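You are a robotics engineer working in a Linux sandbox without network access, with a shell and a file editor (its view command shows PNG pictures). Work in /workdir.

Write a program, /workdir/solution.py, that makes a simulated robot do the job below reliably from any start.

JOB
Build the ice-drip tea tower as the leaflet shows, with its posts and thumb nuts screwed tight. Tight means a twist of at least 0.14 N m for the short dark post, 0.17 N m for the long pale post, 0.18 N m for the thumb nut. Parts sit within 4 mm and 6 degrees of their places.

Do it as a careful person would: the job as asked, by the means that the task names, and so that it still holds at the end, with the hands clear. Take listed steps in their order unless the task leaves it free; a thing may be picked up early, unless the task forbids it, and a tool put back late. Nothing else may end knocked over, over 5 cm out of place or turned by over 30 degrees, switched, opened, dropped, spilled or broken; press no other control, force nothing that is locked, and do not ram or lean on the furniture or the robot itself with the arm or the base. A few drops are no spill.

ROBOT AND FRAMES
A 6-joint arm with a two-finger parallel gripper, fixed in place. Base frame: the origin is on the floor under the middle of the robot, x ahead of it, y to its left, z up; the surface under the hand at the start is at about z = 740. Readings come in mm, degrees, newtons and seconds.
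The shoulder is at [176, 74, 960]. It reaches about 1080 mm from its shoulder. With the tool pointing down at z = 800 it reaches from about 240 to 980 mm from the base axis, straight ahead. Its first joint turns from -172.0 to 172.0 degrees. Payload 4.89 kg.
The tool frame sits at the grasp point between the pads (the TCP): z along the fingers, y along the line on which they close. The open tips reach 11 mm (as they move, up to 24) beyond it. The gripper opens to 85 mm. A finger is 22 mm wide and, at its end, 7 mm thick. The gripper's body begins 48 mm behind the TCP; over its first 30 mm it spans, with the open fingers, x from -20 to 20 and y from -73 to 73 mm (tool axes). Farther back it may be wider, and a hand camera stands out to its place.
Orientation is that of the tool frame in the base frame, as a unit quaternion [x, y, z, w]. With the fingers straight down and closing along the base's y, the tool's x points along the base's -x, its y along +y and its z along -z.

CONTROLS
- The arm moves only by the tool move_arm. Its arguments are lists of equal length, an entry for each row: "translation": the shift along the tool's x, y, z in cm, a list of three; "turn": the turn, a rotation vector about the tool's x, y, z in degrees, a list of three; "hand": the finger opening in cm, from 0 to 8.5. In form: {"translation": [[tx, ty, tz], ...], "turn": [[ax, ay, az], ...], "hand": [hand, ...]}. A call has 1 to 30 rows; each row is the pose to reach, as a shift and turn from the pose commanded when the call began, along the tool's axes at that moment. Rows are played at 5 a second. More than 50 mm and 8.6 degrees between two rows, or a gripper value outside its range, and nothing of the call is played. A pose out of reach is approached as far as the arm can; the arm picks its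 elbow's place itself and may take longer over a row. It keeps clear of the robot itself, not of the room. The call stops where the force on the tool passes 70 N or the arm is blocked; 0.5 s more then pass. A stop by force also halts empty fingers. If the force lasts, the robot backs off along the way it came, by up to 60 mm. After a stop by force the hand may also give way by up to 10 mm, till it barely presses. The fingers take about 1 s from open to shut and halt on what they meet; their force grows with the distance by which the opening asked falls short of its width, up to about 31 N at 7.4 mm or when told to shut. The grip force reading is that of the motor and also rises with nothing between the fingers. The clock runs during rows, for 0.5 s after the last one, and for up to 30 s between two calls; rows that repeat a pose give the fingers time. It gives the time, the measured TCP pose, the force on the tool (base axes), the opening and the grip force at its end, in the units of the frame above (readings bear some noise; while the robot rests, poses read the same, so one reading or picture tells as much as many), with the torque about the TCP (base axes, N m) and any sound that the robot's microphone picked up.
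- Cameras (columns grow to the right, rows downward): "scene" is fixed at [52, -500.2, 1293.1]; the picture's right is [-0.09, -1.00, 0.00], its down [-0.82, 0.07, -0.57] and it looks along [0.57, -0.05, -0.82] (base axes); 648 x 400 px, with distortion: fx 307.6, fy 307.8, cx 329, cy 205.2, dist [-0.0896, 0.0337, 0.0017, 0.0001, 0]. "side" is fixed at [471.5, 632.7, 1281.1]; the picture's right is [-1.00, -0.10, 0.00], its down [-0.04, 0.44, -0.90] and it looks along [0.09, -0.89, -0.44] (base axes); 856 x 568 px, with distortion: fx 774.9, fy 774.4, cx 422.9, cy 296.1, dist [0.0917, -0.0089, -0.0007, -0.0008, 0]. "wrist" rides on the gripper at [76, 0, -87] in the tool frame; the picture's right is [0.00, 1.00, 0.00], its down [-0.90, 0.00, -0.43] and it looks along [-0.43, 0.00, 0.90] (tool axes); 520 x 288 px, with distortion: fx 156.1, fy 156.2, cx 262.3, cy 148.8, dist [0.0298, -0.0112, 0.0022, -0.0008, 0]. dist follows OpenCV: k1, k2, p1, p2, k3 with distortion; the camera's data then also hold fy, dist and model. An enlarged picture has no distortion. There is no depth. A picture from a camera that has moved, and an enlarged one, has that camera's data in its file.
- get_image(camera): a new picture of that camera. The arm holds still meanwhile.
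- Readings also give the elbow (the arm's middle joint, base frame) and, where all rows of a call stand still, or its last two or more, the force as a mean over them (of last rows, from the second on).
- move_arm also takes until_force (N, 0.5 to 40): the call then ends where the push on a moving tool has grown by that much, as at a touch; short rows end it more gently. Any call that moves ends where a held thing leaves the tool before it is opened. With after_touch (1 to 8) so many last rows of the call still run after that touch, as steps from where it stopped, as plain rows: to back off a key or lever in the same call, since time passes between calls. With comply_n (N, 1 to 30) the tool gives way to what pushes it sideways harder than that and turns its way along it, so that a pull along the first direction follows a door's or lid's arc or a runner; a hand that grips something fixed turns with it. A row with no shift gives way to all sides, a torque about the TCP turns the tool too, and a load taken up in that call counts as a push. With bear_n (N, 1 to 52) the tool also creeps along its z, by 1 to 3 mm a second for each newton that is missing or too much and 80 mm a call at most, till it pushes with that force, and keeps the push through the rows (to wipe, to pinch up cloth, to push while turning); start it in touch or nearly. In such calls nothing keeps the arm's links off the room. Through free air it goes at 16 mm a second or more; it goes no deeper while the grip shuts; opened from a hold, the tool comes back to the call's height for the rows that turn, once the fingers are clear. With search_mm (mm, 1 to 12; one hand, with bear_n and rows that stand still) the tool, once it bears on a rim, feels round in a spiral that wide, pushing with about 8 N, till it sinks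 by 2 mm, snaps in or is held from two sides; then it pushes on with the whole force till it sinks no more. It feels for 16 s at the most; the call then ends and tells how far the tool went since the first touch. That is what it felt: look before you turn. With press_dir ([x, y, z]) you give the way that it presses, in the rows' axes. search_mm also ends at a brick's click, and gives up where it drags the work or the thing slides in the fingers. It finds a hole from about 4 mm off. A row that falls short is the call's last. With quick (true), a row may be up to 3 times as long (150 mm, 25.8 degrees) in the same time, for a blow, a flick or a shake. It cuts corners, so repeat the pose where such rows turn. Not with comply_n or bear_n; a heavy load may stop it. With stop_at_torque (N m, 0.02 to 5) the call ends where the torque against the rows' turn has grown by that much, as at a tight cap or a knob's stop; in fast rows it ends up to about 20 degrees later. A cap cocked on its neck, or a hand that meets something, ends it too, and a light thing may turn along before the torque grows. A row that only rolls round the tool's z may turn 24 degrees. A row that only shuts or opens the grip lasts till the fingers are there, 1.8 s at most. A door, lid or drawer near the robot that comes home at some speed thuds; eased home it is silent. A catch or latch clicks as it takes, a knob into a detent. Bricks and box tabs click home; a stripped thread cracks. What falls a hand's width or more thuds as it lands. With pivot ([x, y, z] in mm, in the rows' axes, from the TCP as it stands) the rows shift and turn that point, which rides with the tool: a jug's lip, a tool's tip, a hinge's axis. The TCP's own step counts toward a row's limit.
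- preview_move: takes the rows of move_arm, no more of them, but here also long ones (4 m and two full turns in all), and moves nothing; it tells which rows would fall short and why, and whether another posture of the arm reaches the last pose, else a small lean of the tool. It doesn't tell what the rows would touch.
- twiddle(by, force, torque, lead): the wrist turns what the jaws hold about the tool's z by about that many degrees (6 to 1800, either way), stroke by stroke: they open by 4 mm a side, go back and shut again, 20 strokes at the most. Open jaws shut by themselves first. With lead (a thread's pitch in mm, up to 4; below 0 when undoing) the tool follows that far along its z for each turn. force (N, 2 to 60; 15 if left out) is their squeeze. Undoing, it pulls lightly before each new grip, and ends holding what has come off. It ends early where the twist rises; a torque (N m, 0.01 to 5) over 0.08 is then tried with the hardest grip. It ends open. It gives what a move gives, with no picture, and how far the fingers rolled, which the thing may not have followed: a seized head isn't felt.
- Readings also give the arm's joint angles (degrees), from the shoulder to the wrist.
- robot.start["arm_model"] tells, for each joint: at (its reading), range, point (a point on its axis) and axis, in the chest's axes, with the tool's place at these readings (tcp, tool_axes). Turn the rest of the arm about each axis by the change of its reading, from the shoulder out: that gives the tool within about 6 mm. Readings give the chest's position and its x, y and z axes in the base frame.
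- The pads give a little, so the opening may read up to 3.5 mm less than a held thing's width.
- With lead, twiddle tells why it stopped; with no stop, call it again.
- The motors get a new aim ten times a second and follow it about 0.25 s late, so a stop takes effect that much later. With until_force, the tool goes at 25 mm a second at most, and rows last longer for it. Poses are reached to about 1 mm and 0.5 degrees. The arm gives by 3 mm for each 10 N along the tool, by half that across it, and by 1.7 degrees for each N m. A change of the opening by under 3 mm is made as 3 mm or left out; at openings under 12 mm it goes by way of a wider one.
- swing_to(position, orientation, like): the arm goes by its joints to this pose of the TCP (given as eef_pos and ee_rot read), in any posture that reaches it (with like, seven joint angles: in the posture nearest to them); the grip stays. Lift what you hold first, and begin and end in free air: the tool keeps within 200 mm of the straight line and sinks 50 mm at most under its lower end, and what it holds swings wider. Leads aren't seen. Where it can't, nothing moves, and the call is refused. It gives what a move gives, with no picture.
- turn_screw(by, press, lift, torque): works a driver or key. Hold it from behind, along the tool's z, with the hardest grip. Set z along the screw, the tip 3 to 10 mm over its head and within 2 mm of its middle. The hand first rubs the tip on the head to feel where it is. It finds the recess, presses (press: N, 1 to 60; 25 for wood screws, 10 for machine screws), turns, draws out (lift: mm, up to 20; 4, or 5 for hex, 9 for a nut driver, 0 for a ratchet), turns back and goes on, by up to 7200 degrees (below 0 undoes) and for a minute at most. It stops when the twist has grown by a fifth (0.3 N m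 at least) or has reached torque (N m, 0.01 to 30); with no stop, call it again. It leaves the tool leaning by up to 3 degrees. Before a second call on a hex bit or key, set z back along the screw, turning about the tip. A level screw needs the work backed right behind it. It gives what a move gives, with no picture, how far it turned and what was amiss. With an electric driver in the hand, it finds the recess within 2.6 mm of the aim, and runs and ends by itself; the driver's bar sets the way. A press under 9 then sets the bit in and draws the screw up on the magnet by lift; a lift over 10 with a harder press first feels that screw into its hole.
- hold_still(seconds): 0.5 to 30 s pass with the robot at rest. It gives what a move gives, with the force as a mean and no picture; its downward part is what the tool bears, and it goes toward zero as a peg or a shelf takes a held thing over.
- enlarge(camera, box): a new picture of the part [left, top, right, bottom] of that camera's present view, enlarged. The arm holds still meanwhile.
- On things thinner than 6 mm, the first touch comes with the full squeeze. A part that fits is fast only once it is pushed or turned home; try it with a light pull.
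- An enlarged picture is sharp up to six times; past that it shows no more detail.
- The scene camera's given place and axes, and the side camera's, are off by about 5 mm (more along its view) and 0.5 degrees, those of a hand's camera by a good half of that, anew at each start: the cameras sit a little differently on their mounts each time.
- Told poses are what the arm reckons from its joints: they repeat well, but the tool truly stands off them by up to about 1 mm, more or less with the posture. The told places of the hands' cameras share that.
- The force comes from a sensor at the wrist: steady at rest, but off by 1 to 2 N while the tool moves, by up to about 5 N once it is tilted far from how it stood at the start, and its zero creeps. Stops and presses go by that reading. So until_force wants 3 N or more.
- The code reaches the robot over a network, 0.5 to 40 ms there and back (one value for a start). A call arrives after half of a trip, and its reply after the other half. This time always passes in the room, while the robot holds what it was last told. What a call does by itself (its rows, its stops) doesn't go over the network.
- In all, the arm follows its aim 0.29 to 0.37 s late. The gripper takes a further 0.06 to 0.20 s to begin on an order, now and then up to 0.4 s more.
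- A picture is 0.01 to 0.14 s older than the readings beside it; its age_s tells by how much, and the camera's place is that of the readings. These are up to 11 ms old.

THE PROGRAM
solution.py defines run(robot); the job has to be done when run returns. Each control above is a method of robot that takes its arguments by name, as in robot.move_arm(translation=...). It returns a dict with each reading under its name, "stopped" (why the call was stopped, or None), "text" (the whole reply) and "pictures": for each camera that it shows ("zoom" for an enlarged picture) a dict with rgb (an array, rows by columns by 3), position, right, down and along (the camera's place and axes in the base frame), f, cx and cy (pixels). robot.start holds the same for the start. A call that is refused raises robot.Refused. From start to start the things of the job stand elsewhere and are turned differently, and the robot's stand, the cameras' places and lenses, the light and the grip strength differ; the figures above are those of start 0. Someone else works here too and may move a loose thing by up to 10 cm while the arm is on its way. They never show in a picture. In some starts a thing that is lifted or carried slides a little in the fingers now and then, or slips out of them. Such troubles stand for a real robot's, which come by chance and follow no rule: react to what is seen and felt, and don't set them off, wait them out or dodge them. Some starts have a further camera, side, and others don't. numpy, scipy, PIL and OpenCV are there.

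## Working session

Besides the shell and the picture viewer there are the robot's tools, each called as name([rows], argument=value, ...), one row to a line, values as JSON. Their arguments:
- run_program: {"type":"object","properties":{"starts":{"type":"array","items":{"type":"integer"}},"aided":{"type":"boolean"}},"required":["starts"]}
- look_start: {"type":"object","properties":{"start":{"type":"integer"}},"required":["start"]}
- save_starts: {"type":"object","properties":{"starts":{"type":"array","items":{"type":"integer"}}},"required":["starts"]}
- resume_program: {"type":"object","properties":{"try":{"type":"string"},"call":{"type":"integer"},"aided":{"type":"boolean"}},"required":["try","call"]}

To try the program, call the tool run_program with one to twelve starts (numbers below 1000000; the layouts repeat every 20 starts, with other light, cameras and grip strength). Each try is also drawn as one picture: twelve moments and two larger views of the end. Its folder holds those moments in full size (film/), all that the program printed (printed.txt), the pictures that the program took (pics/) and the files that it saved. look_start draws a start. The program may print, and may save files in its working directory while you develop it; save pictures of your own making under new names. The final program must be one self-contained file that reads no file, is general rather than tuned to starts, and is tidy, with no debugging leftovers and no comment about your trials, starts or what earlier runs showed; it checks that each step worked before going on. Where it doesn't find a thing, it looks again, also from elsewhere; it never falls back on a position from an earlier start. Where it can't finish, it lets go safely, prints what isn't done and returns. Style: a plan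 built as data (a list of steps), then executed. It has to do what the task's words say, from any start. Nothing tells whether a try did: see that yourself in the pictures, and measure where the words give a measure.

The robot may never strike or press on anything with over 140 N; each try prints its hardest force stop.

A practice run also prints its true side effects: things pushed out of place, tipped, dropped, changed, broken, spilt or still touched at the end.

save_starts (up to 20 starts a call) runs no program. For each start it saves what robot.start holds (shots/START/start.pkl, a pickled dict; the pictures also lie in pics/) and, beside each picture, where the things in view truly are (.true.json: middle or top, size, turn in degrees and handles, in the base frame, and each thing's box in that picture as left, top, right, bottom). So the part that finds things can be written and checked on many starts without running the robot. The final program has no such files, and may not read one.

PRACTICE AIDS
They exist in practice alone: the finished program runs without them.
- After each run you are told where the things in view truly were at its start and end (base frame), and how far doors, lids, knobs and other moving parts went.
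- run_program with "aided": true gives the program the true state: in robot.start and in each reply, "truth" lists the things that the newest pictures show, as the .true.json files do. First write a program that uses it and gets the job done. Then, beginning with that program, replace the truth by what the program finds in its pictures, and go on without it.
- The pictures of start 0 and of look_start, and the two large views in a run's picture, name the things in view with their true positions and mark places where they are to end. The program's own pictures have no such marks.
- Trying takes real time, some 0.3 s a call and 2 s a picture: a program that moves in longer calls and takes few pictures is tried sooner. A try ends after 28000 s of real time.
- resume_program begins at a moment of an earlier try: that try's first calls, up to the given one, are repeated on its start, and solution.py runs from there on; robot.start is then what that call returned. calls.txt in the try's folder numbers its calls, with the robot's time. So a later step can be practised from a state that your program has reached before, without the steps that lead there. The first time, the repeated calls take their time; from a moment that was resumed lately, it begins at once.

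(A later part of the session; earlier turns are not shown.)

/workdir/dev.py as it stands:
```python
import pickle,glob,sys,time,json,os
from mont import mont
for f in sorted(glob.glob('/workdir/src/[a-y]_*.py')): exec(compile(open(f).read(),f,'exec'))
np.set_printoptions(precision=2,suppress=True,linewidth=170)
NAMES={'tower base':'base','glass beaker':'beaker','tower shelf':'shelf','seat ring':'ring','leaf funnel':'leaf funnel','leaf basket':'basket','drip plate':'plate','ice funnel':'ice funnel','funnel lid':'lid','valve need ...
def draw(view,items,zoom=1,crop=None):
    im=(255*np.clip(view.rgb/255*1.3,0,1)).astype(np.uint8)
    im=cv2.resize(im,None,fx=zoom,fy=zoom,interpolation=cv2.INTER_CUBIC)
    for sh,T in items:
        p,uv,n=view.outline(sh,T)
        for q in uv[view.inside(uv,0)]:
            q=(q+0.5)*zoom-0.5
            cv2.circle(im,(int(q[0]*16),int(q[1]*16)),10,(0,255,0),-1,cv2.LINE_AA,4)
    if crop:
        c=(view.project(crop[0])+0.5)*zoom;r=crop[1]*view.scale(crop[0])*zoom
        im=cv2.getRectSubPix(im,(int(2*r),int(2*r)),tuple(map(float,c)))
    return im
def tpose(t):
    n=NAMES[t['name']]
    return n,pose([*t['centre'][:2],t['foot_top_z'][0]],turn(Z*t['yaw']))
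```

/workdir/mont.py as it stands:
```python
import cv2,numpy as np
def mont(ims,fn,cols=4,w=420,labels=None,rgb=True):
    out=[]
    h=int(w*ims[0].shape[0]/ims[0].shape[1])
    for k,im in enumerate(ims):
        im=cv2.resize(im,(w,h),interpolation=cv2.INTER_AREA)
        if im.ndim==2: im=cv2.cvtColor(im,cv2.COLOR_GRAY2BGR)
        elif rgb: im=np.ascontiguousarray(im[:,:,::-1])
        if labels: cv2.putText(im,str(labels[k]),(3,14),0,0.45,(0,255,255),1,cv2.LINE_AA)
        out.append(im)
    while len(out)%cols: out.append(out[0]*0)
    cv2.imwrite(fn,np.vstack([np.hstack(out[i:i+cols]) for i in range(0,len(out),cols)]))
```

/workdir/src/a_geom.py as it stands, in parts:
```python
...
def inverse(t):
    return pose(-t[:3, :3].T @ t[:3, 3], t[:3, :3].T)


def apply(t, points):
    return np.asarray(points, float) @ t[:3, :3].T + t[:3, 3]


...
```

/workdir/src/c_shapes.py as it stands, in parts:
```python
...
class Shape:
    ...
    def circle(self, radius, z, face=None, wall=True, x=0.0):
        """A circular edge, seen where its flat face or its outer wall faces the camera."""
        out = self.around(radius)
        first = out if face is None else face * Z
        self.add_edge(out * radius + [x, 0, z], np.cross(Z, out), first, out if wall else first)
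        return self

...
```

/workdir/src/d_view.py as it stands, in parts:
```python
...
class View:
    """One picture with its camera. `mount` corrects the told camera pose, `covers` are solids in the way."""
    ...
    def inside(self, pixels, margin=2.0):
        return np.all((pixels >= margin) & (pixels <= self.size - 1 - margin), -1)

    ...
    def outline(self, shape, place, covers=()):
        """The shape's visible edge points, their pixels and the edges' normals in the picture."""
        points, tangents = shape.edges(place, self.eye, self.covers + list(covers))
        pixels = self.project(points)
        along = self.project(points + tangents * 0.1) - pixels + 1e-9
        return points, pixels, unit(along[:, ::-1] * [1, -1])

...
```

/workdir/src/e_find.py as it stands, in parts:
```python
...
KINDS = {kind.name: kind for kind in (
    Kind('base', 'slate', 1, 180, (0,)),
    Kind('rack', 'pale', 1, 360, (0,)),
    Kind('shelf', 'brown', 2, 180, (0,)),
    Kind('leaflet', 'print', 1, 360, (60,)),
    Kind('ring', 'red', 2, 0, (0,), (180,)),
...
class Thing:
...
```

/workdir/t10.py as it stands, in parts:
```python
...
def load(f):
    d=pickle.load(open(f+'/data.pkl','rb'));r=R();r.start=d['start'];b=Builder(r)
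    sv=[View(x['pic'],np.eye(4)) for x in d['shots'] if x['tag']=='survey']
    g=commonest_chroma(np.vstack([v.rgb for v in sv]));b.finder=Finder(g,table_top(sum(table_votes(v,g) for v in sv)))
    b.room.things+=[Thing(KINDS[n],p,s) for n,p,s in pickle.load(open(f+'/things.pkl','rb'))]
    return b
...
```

```bash
cd /workdir; cut -c1-420 runs/007_start0/log.txt | grep -v '^ ' | head -90; echo; grep -A25 '> put' runs/007_start21/log.txt | cut -c1-260 | head -20
```

```text
[   0.0 c0 p0] > survey
[   0.0 c0 p0]  > scan_table
[  31.8 c31 p15]  < scan_table (view1,view2,view3,view4,view5,view6) cpu1.7
[  47.0 c39 p19]  mount [-1.1 -0.4 -0. ] r[-0.2  0.2  0.3] bias [-0.89 -0.32  0.  ]
[  47.0 c39 p19]      <base [ 479.7 -373.7  756.5] tilt0 s0.78>
[  47.0 c39 p19]      <leaflet [ 929.4 -396.   870.4] tilt60 s0.78>
[  47.0 c39 p19]      <rack [ 388.3 -644.   756. ] tilt0 s0.87>
[  47.0 c39 p19]      <shelf [ 693.2 -218.5  757. ] tilt0 s0.76>
[  47.0 c39 p19]      <shelf [ 741.8 -294.6  757. ] tilt0 s0.74>
[  47.0 c39 p19]      <ring [ 166.3 -682.2  749. ] tilt0 s0.81>
[  47.0 c39 p19]      <ring [ 483.7 -181.6  749. ] tilt0 s0.77>
[  47.0 c39 p19]      <plate [ 124.5 -511.8  748. ] tilt0 s0.73>
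[  47.0 c39 p19]      <dark post [699.9  17.6 752.5] tilt90 s0.65>
[  47.0 c39 p19]      <dark post [851.8 -35.3 752.5] tilt90 s0.63>
[  47.0 c39 p19]      <lid [ 316.9 -546.3  748.5] tilt0 s0.76>
[  47.0 c39 p19]      <pale post [592.3 -54.6 796.8] tilt0 s0.64>
[  47.0 c39 p19]      <pale post [ 563.6 -100.6  796.8] tilt0 s0.64>
[  47.0 c39 p19]      <nut [ 373.2 -287.3  748.5] tilt0 s0.82>
[  47.0 c39 p19]      <nut [ 604.9 -177.3  748.5] tilt0 s0.76>
[  47.0 c39 p19]      <beaker [ 231.2 -486.4  773. ] tilt0 s0.49>
[  47.0 c39 p19]      <basket [ 645.3 -559.8  758. ] tilt0 s0.62>
[  47.0 c39 p19]      <leaf funnel [ 258.8 -655.5  776. ] tilt0 s0.78>
[  47.0 c39 p19]      <needle [ 321.7 -711.3  795.8] tilt0 s0.53>
[  47.0 c39 p19]      <ice funnel [ 592.1 -725.5  786. ] tilt0 s0.41>
[  47.0 c39 p19] < survey None cpu9.8
[  47.0 c39 p19] > put first dark post
[  47.0 c39 p19]  > next_move <dark post [851.8 -35.3 752.5] tilt90 s0.63> T[ 513.2 -307.7  762. ]
[  47.0 c39 p19]  < next_move (<grasp dark post yaw-13 lean0 skew90 open49 along0>,T[908.7 -21.2 752.5]) cpu1.3
[  47.0 c39 p19]  > take <grasp dark post yaw-13 lean0 skew90 open49 along0>
[  58.3 c41 p20]     confirm view20 True <dark post [852.  -34.5 752.5] tilt90 s0.70> moved [0.26 0.73 0.  ] 0.1
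[  61.8 c43 p20]     . move 7 hand 48.9 {'until_force': 5}  [853.2 -35.5 766.3] F [-0.2  0.3  0.2] op 49.1 0.1 
[  61.8 c44 p21]     confirm view21 True <dark post [851.1 -34.6 752.5] tilt90 s0.69> moved [-0.9  -0.08  0.  ] -0.0
[  62.6 c45 p21]     . move 1 hand 48.9   [852.5 -34.3 765.7] F [0.  0.1 0.1] op 49.1 0.0 
[  64.7 c46 p21]     . move 1 hand 19.9   [852.8 -34.4 766. ] F [-0.1  0.   0.3] op 28.3 30.4 
[  64.7 c47 p22]     track view22 shift [-0.25 -0.23  0.79] rot [-0.  -0.7 -0. ] support 0.71
[  66.0 c48 p22]  < take True 
[  66.0 c48 p22]  > park T[908.7 -21.2 752.5] 28.88
[  72.5 c51 p23]     track view23 shift [-0.14 -0.09  0.36] rot [ 0.   -0.63  0.  ] support 0.66
[  72.5 c51 p23]   > lower T[858.4 -20.  766. ] 0
[  76.5 c52 p23]      . move 18 hand 19.9 {'until_force': 4} stopped in row 17: the force on the tool changed by as much as was asked; the commanded pose now lies on the row's line, as far along as the tool got [858.8 -20.2 765.9] F [0.4 0.  0.9] op 28.3 30.5 
[  76.5 c52 p23]   < lower -0.10 
[  76.5 c52 p23]   > release 28.88
[  77.7 c53 p23]      . move 1 hand 40.9   [858.8 -20.2 765.9] F [0.1 0.1 0.5] op 41.2 0.1 
[  79.4 c54 p23]  > next_move <dark post [860.  -20.  752.5] tilt90 s0.69> T[ 513.2 -307.7  762. ]
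[  79.4 c54 p23]  < next_move (<grasp dark post yaw359 lean24 skew66 open49 along0>,T[860.   0. 740.]) cpu1.6
[  79.4 c54 p23]  > take <grasp dark post yaw359 lean24 skew66 open49 along0>
[  87.1 c57 p24]     confirm view24 True <dark post [858.  -20.5 752.5] tilt90 s0.69> moved [-2.03 -0.54  0.  ] 0.1
[  90.6 c59 p24]     . move 7 hand 48.9 {'until_force': 5}  [847.  -20.  768.7] F [-0.3  0.6  0.9] op 49.1 0.1 
[  90.6 c60 p25]     confirm view25 True <dark post [856.5 -20.5 752.5] tilt90 s0.60> moved [-1.47  0.02  0.  ] 0.1
[  91.5 c61 p25]     . move 1 hand 48.9   [845.6 -21.1 767.6] F [0.  0.8 1. ] op 49.1 0.1 
[  93.5 c62 p25]     . move 1 hand 19.9   [845.6 -21.1 768.8] F [0.4 0.5 0.8] op 28.8 29.9 
[  93.5 c63 p26]     track view26 shift [-1.86 -0.17  1.98] rot [ 0.   -0.06 -0.  ] support 0.56
[  94.8 c64 p26]  < take True 
[  94.8 c64 p26]  > park T[860.   0. 740.] 28.88
[ 100.3 c66 p26]     . move 1 hand 19.9   [859.8 -16.3 844.5] F [-1.5  0.6 -0.1] op 28.8 30.4 
[ 100.3 c67 p27]     track view27 shift [-2.64  0.37  2.26] rot [-0.   -0.31  0.  ] support 0.63
[ 100.3 c67 p27]   > lower T[860.  -16.3 799.6] 0
[ 103.6 c68 p27]      . move 18 hand 19.9 {'until_force': 4} stopped in row 14: the force on the tool changed by as much as was asked; the commanded pose now lies on the row's line, as far along as the tool got [859.9 -16.2 803.3] F [-1.5  0.7  1.6] op 28.8 30.6 
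[ 103.6 c68 p27]   < lower 3.67 
[ 103.6 c68 p27]   > release 28.88
[ 104.9 c69 p27]      . move 1 hand 40.9   [859.9 -16.3 803.3] F [-1.4  0.5  0.8] op 40.3 0.1 
[ 106.3 c70 p27]  > next_move <dark post [860.   -0.  788.8] tilt0 s0.60> T[ 513.2 -307.7  762. ]
[ 106.3 c70 p27]  < next_move (<grasp dark post yaw360 lean0 skew0 open45 along0>,None) 
[ 106.3 c70 p27]  > take <grasp dark post yaw360 lean0 skew0 open45 along0>
[ 110.2 c72 p28]     confirm view28 True <dark post [860.4  -0.1 788.8] tilt0 s0.73> moved [ 0.38 -0.1   0.  ] -0.3
[ 111.0 c73 p28]     . move 1 hand 45.0   [859.8   0.1 870.7] F [-0.1  0.3  0.4] op 45.6 0.0 
[ 114.3 c74 p28]     . move 13 hand 45.0 {'until_force': 5}  [859.8  -0.2 809.3] F [-0.1  0.4  0.6] op 45.6 0.0 
[ 114.3 c75 p29]     confirm view29 True <dark post [860.7  -0.1 788.8] tilt0 s0.69> moved [0.28 0.03 0.  ] -0.1
[ 115.2 c76 p29]     . move 1 hand 45.0   [860.9  -0.2 810.6] F [0.1 0.2 0.2] op 45.6 0.1 
[ 117.0 c77 p29]     . move 1 hand 16.0   [860.9  -0.2 810.7] F [0.2 0.4 0.3] op 24.8 25.9 
[ 117.0 c78 p30]     track view30 shift [ 0.33 -0.16  0.1 ] rot [0.   0.57 0.  ] support 0.58
[ 118.2 c79 p30]  < take True 
[ 122.3 c81 p31]    track view31 shift [ 0.07 -0.13  0.06] rot [0.  0.2 0. ] support 0.64
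[ 122.3 c81 p31]    tower view31 base [-0.    0.02] -0.12 seat [ 0.14 -0.06]
[ 123.2 c82 p31]    . move 1 hand 16.0   [ 513.6 -308.   853. ] F [ 0.   0.3 -0.2] op 24.8 25.9 
[ 123.2 c82 p31]  > lower T[ 514.8 -308.2  832.7] 12
[ 125.6 c83 p31]     . move 15 hand 16.0 {'until_force': 4} stopped in row 9: the force on the tool changed by as much as was asked; the commanded pose now lies on the row's line, as far along as the tool got [ 514.2 -307.6  838.1] F [0.3 0.9 0.6] op 24.8 25.4 
[ 125.6 c83 p31]  < lower 5.40 
[ 125.6 c83 p31]  > screw first dark post
[ 189.7 c84 p31]     . twiddle {'by': 1800, 'force': 20, 'torque': 0.196, 'lead': 1.25} t: 189.7 | eef_pos: [514.0, -307.0, 836.0] | ee_rot: [0.982, -0.188, -0.007, 0.001] | force: [0.0, 0.0, 0.2] | mean force: [0.15, 0.11, 0.2] | wrist_torque: [-0.01, -0.04, 0.01] | opening: 38.0 | gripper_force: 0.0 | 
[ 210.9 c86 p32]     . twiddle {'by': 1800, 'force': 20, 'torque': 0.196, 'lead': 1.25} t: 210.9 | eef_pos: [514.0, -307.2, 836.2] | ee_rot: [0.303, 0.953, 0.0, -0.006] | force: [-0.1, 0.1, 0.3] | mean force: [-0.06, 0.2, 0.25] | wrist_torque: [-0.01, -0.04, 0.02] | opening: 38.0 | gripper_force: 0.2 | 
[ 210.9 c87 p33]  > release 25
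[ 211.8 c88 p33]     . move 1 hand 37.0   [ 514.  -307.2  836.2] F [0.1 0.1 0.2] op 38.0 0.1 
[ 213.0 c90 p34] < put None cpu3.7
[ 213.0 c90 p34] > put second dark post
[ 213.0 c90 p34] Traceback (most recent call last):
SystemError: dev stop


[  49.7 c38 p18] > put first dark post
[  49.7 c38 p18]  > next_move <dark post [802.5 -71.6 752.5] tilt90 s0.67> T[ 536.2 -388.4  762. ]
[  49.7 c38 p18]  < next_move (<grasp dark post yaw-142 lean-36 skew54 open49 along0>,T[780.  20. 740.]) 
[  49.7 c38 p18]  > take <grasp dark post yaw-142 lean-36 skew54 open49 along0>
[  63.7 c41 p19]     confirm view19 True <dark post [803.8 -70.3 752.5] tilt90 s0.69> moved [1.36 1.26 0.  ] -0.0
[  67.5 c43 p19]     . move 7 hand 48.9 {'until_force': 5} stopped in row 7: the force on the tool changed by as much as was asked; the commanded pose now lies on the row's line, as far along as the tool got [794.3 -77.4 775.1] F [-0.5 -1.2 -1.6] op 49.2 0.1 
[  67.5 c43 p19] Traceback (most recent call last):
  File "solution.py", line 1688, in run
    try: _run(_Robot(robot))
         ~~~~^^^^^^^^^^^^^^^
  File "solution.py", line 1573, in run
    builder.put(step)
    ~~~~~~~~~~~^^^^^^
  File "solution.py", line 1618, in g
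    try: r = f(self, *a, **k)
             ~^^^^^^^^^^^^^^^
  File "solution.py", line 1658, in put
    return _put(self, step)
  File "solution.py", line 1539, in put
    grasp = self.fetch(step)
```

```bash
cd /workdir; sed -i "s/r\['text'\].split('joint angles')\[0\].replace('\\\\n', ' | ')\[:700\]/' | '.join(l for l in r['text'].split('\\\\n') if not l.startswith(('ee_rot', 'joint', 'elbow', 'chest', 'gripper_f', 'force')))[:900]/" src/z_dev.py; grep -n "else: LOG" src/z_dev.py; tail -8 runs/007_start0/calls.txt | cut -c1-600; ls runs/007_start0; for s in 26 39; do grep -E "track|confirm|tower|lower|twiddle|next_move \(" runs/007_start$s/log.txt | cut -c1-230; done
```

```text
35:            else: LOG('  .', name, k, ' | '.join(l for l in r['text'].split('\n') if not l.startswith(('ee_rot', 'joint', 'elbow', 'chest', 'gripper_f', 'force')))[:900])
83 125.6 s move_arm
84 189.7 s twiddle
85 189.8 s enlarge
86 210.9 s twiddle
87 210.9 s enlarge
88 211.8 s move_arm
89 213.0 s move_arm
90 213.0 s enlarge
calls.txt
film
film.png
log.txt
pics
printed.txt
solution.py
start.pkl
state_39.pkl
state_90.pkl
views
[  44.3 c36 p17]  < next_move (<grasp dark post yaw-42 lean-54 skew36 open41 along12>,T[720.  20. 740.]) 
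[  54.8 c38 p18]     confirm view18 True <dark post [ 496.  -260.   752.5] tilt90 s0.74> moved [-0.02 -0.21  0.  ] 0.1
[  58.2 c41 p19]     confirm view19 True <dark post [ 496.2 -260.6  752.5] tilt90 s0.79> moved [ 0.18 -0.58  0.  ] -0.0
[  61.0 c44 p20]     track view20 shift [0.2  0.22 0.39] rot [-0.    0.72 -0.  ] support 0.82
[  66.2 c47 p21]     track view21 shift [-0.45  0.35  2.17] rot [-0.    2.34 -0.  ] support 0.80
[  66.2 c47 p21]   > lower T[707.3  23.4 814.9] 0
[  70.1 c48 p21]   < lower 1.52 
[  72.7 c50 p21]  < next_move (<grasp dark post yaw375 lean0 skew0 open45 along0>,None) 
[  74.7 c52 p22]     confirm view22 True <dark post [720.6  21.3 788.8] tilt0 s0.74> moved [0.61 1.34 0.  ] -0.5
[  78.7 c55 p23]     confirm view23 True <dark post [720.4  21.2 788.8] tilt0 s0.72> moved [-0.24 -0.16  0.  ] 0.2
[  80.8 c57 p24]     track view24 shift [-0.26  0.6   0.34] rot [-0.    0.83 -0.  ] support 0.73
[  85.8 c60 p25]    track view25 shift [ 0.54  0.59 -0.55] rot [-0.    0.74  0.  ] support 0.71
[  85.8 c60 p25]    tower view25 base [ 0.48 -0.29] 0.07 seat [ 0.4  -0.34]
[  86.7 c61 p25]  > lower T[ 556.7 -408.4  831.8] 12
[  89.1 c62 p25]  < lower 5.80 
[ 153.7 c63 p25]     . twiddle {'by': 1800, 'force': 20, 'torque': 0.196, 'lead': 1.25} t: 153.7 | eef_pos: [556.7, -407.6, 836.0] | ee_rot: [0.988, -0.156, -0.008, 0.003] | force: [0.4, 0.2, -0.1] | mean force: [0.28, 0.1, 0.05] 
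[ 176.1 c65 p26]     . twiddle {'by': 1800, 'force': 20, 'torque': 0.196, 'lead': 1.25} t: 176.1 | eef_pos: [556.7, -407.8, 836.4] | ee_rot: [-0.064, 0.998, 0.001, -0.006] | force: [-0.2, 0.1, -0.4] | mean force: [-0.16, 0.02, -0.
[  52.7 c44 p21]  < next_move (<grasp dark post yaw359 lean36 skew54 open49 along0>,T[620. 100. 740.]) 
[  64.3 c46 p22]     confirm view22 True <dark post [ 477.5 -117.8  752.5] tilt90 s0.68> moved [-0.3   0.22  0.  ] -0.0
[  67.8 c49 p23]     confirm view23 True <dark post [ 476.2 -117.6  752.5] tilt90 s0.44> moved [-1.35  0.26  0.  ] -0.0
[  70.6 c52 p24]     track view24 shift [-0.95  0.28  1.85] rot [ 0.   -0.51  0.  ] support 0.54
[  76.2 c55 p25]     track view25 shift [-1.48  0.08  1.74] rot [-0.   -0.19  0.  ] support 0.76
[  76.2 c55 p25]   > lower T[635.  100.  800.8] 0
[  79.6 c56 p25]   < lower 3.16 
[  82.2 c58 p25]  < next_move (<grasp dark post yaw-30 lean0 skew0 open45 along0>,None) 
[  84.7 c60 p26]     confirm view26 True <dark post [620.1  99.7 788.8] tilt0 s0.77> moved [ 0.09 -0.34  0.  ] 0.1
[  88.7 c63 p27]     confirm view27 True <dark post [620.4  99.2 788.8] tilt0 s0.76> moved [ 0.27 -0.43  0.  ] 0.1
[  91.4 c66 p28]     track view28 shift [ 0.37 -0.09  0.22] rot [-0.    0.67 -0.  ] support 0.74
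[  96.2 c69 p29]    track view29 shift [-0.41 -0.03  1.43] rot [0.   2.38 0.  ] support 0.61
[  96.2 c69 p29]    tower view29 base [-0.01 -0.03] -0.16 seat [ 0.17 -0.14]
[  97.1 c70 p29]  > lower T[ 511.8 -302.7  831.7] 12
[  99.2 c71 p29]  < lower 8.40 
[ 165.3 c72 p29]     . twiddle {'by': 1800, 'force': 20, 'torque': 0.196, 'lead': 1.25} t: 165.3 | eef_pos: [510.6, -301.4, 837.7] | ee_rot: [0.989, -0.151, 0.004, 0.004] | force: [-0.3, -0.4, 0.1] | mean force: [-0.19, -0.51, -0.
[ 187.4 c74 p30]     . twiddle {'by': 1800, 'force': 20, 'torque': 0.196, 'lead': 1.25} t: 187.4 | eef_pos: [510.7, -301.4, 838.1] | ee_rot: [0.331, 0.944, -0.001, 0.001] | force: [0.0, 0.4, -0.7] | mean force: [0.14, 0.41, -0.78]
```

View /workdir/runs/007_start21/film.png

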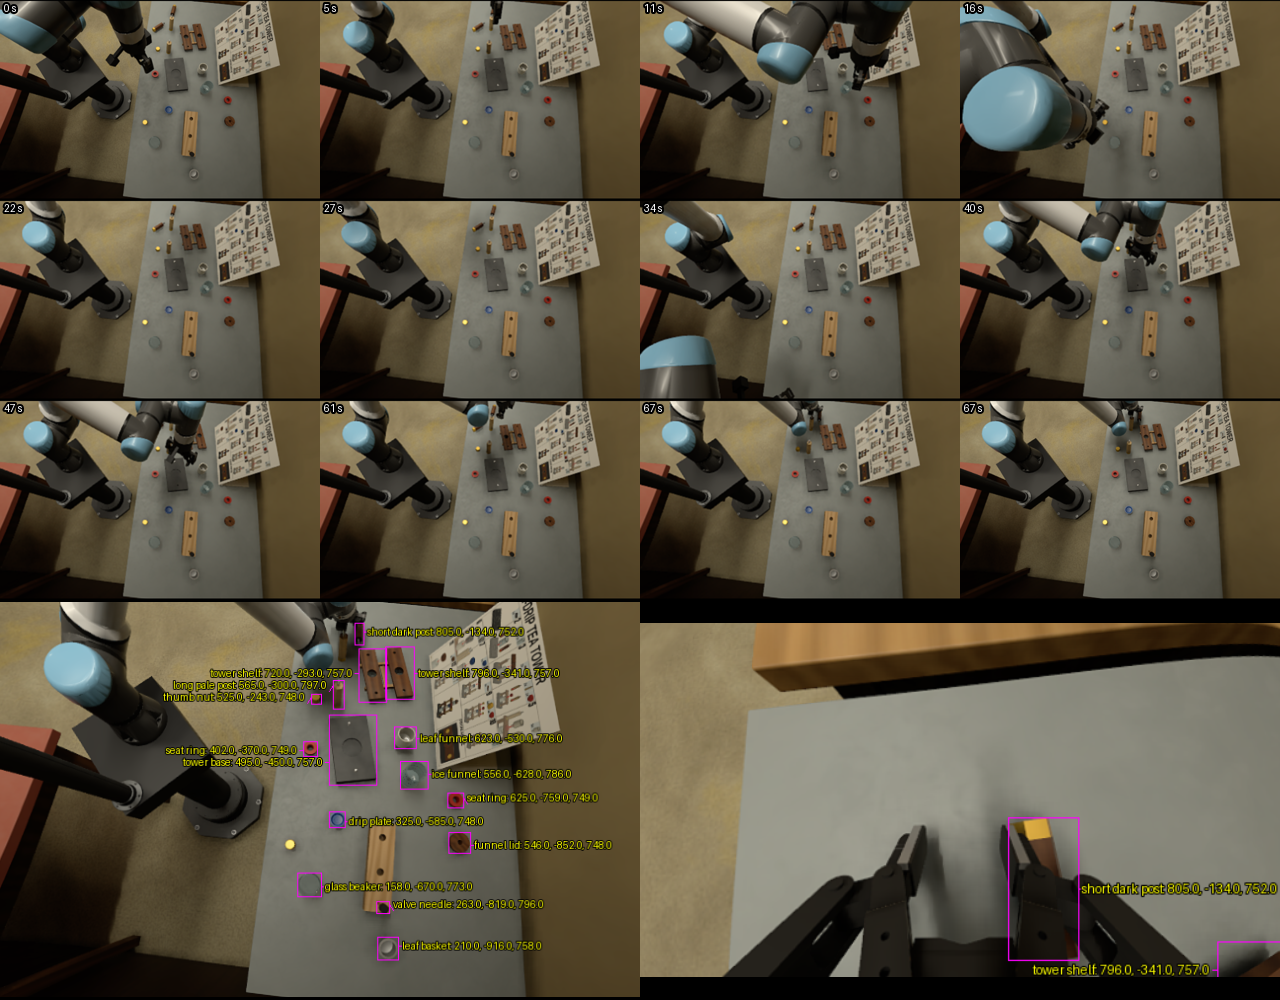

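```bash
cd /workdir; cat >> dev.py <<'E'
def loadview(run,n):
    d=pickle.load(open(f'/workdir/runs/{run}/views/{n:03d}.pkl','rb'));st=d['state'];T=d['told']
    pic=dict(rgb=cv2.imdecode(d['rgb'],1),position=T[:3,3],right=T[:3,0],down=T[:3,1],along=T[:3,2],f=d['f'],cx=d['centre'][0],cy=d['centre'][1])
    v=View(pic,st['mount'],d['covers']);v.raw=pic['rgb'];v.st=st;v.tool=st['tool']
    v.things=[Thing(KINDS[n],p,s) for n,p,s in st['things']]
    v.held=None if st['held'] is None else v.things[st['held']]
    if v.held: v.held.place=st['tool']@st['hold']
    return v
def show(run,ns,fn='v/a.png',cols=2,w=800,overlay=True,gain=1.5):
    ims=[]
    for n in ns:
        v=loadview(run,n);z=2
        im=cv2.resize((255*np.clip(v.raw/255*gain,0,1)**0.85).astype(np.uint8),None,fx=z,fy=z,interpolation=cv2.INTER_CUBIC)
        for t in v.things if overlay else ():
            if apply(inverse(v.pose),t.middle)[2]<20: continue
            p,uv,_=v.outline(t.shape,t.place,[s for o in v.things if o is not t for s in o.solids])
            for q in uv[v.inside(uv,0)]:
                q=(q+0.5)*z-0.5;cv2.circle(im,(int(q[0]*16),int(q[1]*16)),20,(0,255,0),-1,cv2.LINE_AA,4)
        ims.append(im)
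    mont(ims,fn,cols=cols,w=w,labels=list(ns))
E
cat > sh.py <<'E'
from dev import *
a=sys.argv[2:];ov='-n' not in a;a=[x for x in a if x!='-n'];cols=2 if len(a)<=6 else 3
show(sys.argv[1],[int(x) for x in a],cols=cols,w=1600//cols,overlay=ov)
E
python3 sh.py 007_start0 25 27 30 31 33 34
```

```text
(no output)
```

View /workdir/v/a.png

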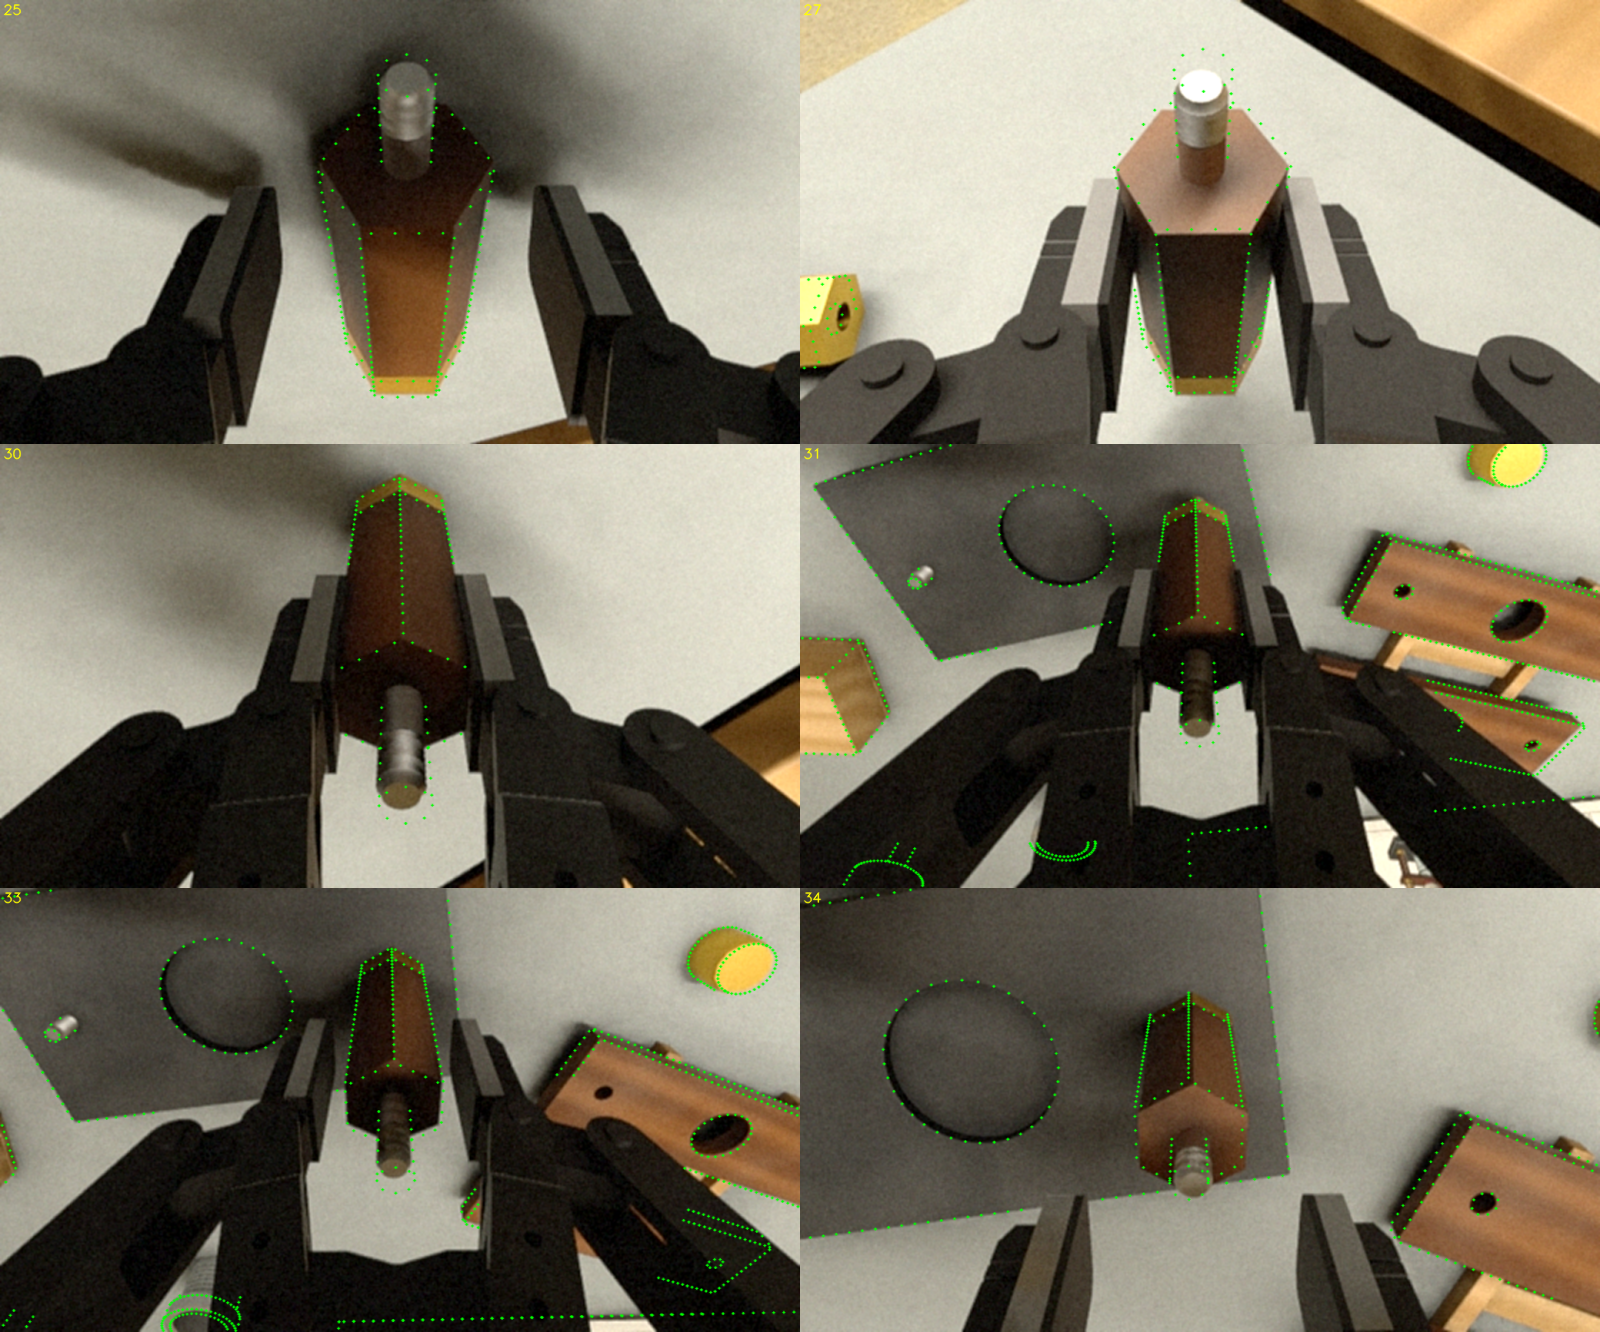

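```bash
cd /workdir; cat > solution.py <<'E'
def run(robot):
    def post():
        r=robot.get_image(camera='wrist')
        return [(t['centre'],t['yaw'],t['foot_top_z']) for t in r['truth'] if 'dark' in t['name'] or 'base' in t['name']]
    print(post())
    for by,tq in ((360,None),(360,None),(1800,0.2),(180,0.2),(180,0.3)):
        k=dict(by=by,force=20,lead=1.25)
        if tq: k['torque']=tq
        r=robot.twiddle(**k)
        print(k,' | '.join(l for l in r['text'].split('\n') if not l.startswith(('ee_rot','elbow','chest','gripper_f','force','mean'))),[x for x in r if x not in('text',)] if by==1800 else '',r['stopped'])
        print(post())
E
```

```text
(no output)
```

resume_program(try="007_start0", call=83, aided=true)

```text
start 0: the program ran to its end; ended at 245 s after 11 calls; force stops 0; side effects: none; picture: runs/008_start0/film.png
truly, at the start (base frame, mm): tower base middle [480.0, -374.0, 757.0], turned 63.0 degrees; glass beaker middle [231.0, -487.0, 773.0], turned -45.0 degrees; tower shelf middle [694.0, -218.0, 757.0], turned -148.0 degrees; seat ring middle [484.0, -181.0, 749.0], turned -31.0 degrees; tower shelf middle [742.0, -295.0, 757.0], turned -148.0 degrees; seat ring middle [166.0, -682.0, 749.0], turned -154.0 degrees; leaf funnel middle [259.0, -655.0, 776.0], turned -16.0 degrees; leaf basket middle [647.0, -560.0, 758.0], turned -21.0 degrees; drip plate middle [124.0, -512.0, 748.0], turned 129.0 degrees; ice funnel middle [593.0, -725.0, 786.0], turned -69.0 degrees; funnel lid middle [317.0, -547.0, 748.0], turned -14.0 degrees; valve needle middle [323.0, -710.0, 796.0], turned -135.0 degrees; short dark post middle [852.0, -34.0, 752.0], turned -13.0 degrees; long pale post middle [564.0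, -100.0, 797.0], turned -108.0 degrees; thumb nut middle [605.0, -177.0, 748.0], turned 138.0 degrees; short dark post middle [701.0, 18.0, 752.0], turned -177.0 degrees
truly, at the end (base frame, mm): tower base middle [480.0, -374.0, 757.0], turned 63.0 degrees; glass beaker middle [231.0, -487.0, 773.0], turned -45.0 degrees; tower shelf middle [694.0, -218.0, 757.0], turned -148.0 degrees; seat ring middle [484.0, -181.0, 749.0], turned -31.0 degrees; tower shelf middle [742.0, -295.0, 757.0], turned -148.0 degrees; seat ring middle [166.0, -682.0, 749.0], turned -154.0 degrees; leaf funnel middle [259.0, -655.0, 776.0], turned -16.0 degrees; leaf basket middle [647.0, -560.0, 758.0], turned -21.0 degrees; drip plate middle [124.0, -512.0, 748.0], turned 129.0 degrees; ice funnel middle [593.0, -725.0, 786.0], turned -69.0 degrees; funnel lid middle [317.0, -547.0, 748.0], turned -14.0 degrees; valve needle middle [323.0, -710.0, 796.0], turned -135.0 degrees; short dark post middle [515.0, -307.0, 813.0], turned -132.0 degrees; long pale post middle [564.0, -100.0, 797.0], turned -108.0 degrees; thumb nut middle [605.0, -177.0, 748.0], turned 138.0 degrees; short dark post middle [701.0, 18.0, 752.0], turned -177.0 degrees
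 'force': 20, 'lead': 1.25} t: 154.2 | eef_pos: [513.2, -306.7, 837.6] | wrist_torque: [-0.01, 0.01, 0.01] | opening: 38.0 | joint angles: [-48.5, 20.9, 0.0, 114.5, 136.1, 89.6, -6.8] | fingers rolled: 360.0 | strokes: 4  None
[([480.0, -374.0, 757.0], 63.0, [740.0, 774.0]), ([514.0, -307.0, 816.0], -132.0, [767.0, 865.0]), ([701.0, 18.0, 752.0], -177.0, [740.0, 765.0])]
{'by': 360, 'force': 20, 'lead': 1.25} t: 183.5 | eef_pos: [513.5, -307.2, 837.1] | wrist_torque: [-0.03, -0.01, 0.01] | opening: 38.0 | joint angles: [-48.6, 20.8, 0.0, 114.8, 136.9, 89.2, -6.7] | fingers rolled: 360.0 | strokes: 4  None
[([480.0, -374.0, 757.0], 63.0, [740.0, 774.0]), ([514.0, -307.0, 814.0], -132.0, [765.0, 863.0]), ([701.0, 18.0, 752.0], -177.0, [740.0, 765.0])]
{'by': 1800, 'force': 20, 'lead': 1.25, 'torque': 0.2} t: 220.1 | eef_pos: [513.3, -306.8, 836.5] | wrist_torque: [-0.01, -0.06, 0.04] | opening: 38.0 | joint angles: [-48.6, 20.8, 0.0, 115.1, 137.5, 89.3, -11.8] | fingers rolled: 342.0 | strokes: 5 | stopped: the twist at the wrist rose to the torque asked for ['stopped', 't', 'eef_pos', 'ee_rot', 'force', 'mean force', 'wrist_torque', 'opening', 'gripper_force', 'joint angles', 'elbow', 'chest position', 'chest axes', 'fingers rolled', 'strokes', 'truth', 'pictures'] the twist at the wrist rose to the torque asked for
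[([480.0, -374.0, 757.0], 63.0, [740.0, 774.0]), ([515.0, -307.0, 813.0], -128.0, [764.0, 862.0]), ([701.0, 18.0, 752.0], -177.0, [740.0, 765.0])]
{'by': 180, 'force': 20, 'lead': 1.25, 'torque': 0.2} t: 232.1 | eef_pos: [513.5, -306.7, 836.7] | wrist_torque: [-0.01, 0.02, 0.02] | opening: 38.0 | joint angles: [-48.4, 20.8, 0.0, 115.1, 137.5, 89.6, -9.9] | fingers rolled: 0.0 | strokes: 2 | stopped: the twist at the wrist rose to the torque asked for  the twist at the wrist rose to the torque asked for
[([480.0, -374.0, 757.0], 63.0, [740.0, 774.0]), ([515.0, -307.0, 813.0], -129.0, [764.0, 862.0]), ([701.0, 18.0, 752.0], -177.0, [740.0, 765.0])]
{'by': 180, 'force': 20, 'lead': 1.25, 'torque': 0.3} t: 244.6 | eef_pos: [513.7, -306.8, 836.8] | wrist_torque: [0.01, -0.02, 0.01] | opening: 38.0 | joint angles: [-48.3, 20.8, 0.0, 115.1, 137.5, 89.8, -5.8] | fingers rolled: 0.0 | strokes: 2 | stopped: the twist at the wrist rose to the torque asked for  the twist at the wrist rose to the torque asked for
[([480.0, -374.0, 757.0], 63.0, [740.0, 774.0]), ([515.0, -307.0, 813.0], -132.0, [764.0, 862.0]), ([701.0, 18.0, 752.0], -177.0, [740.0, 765.0])]
```

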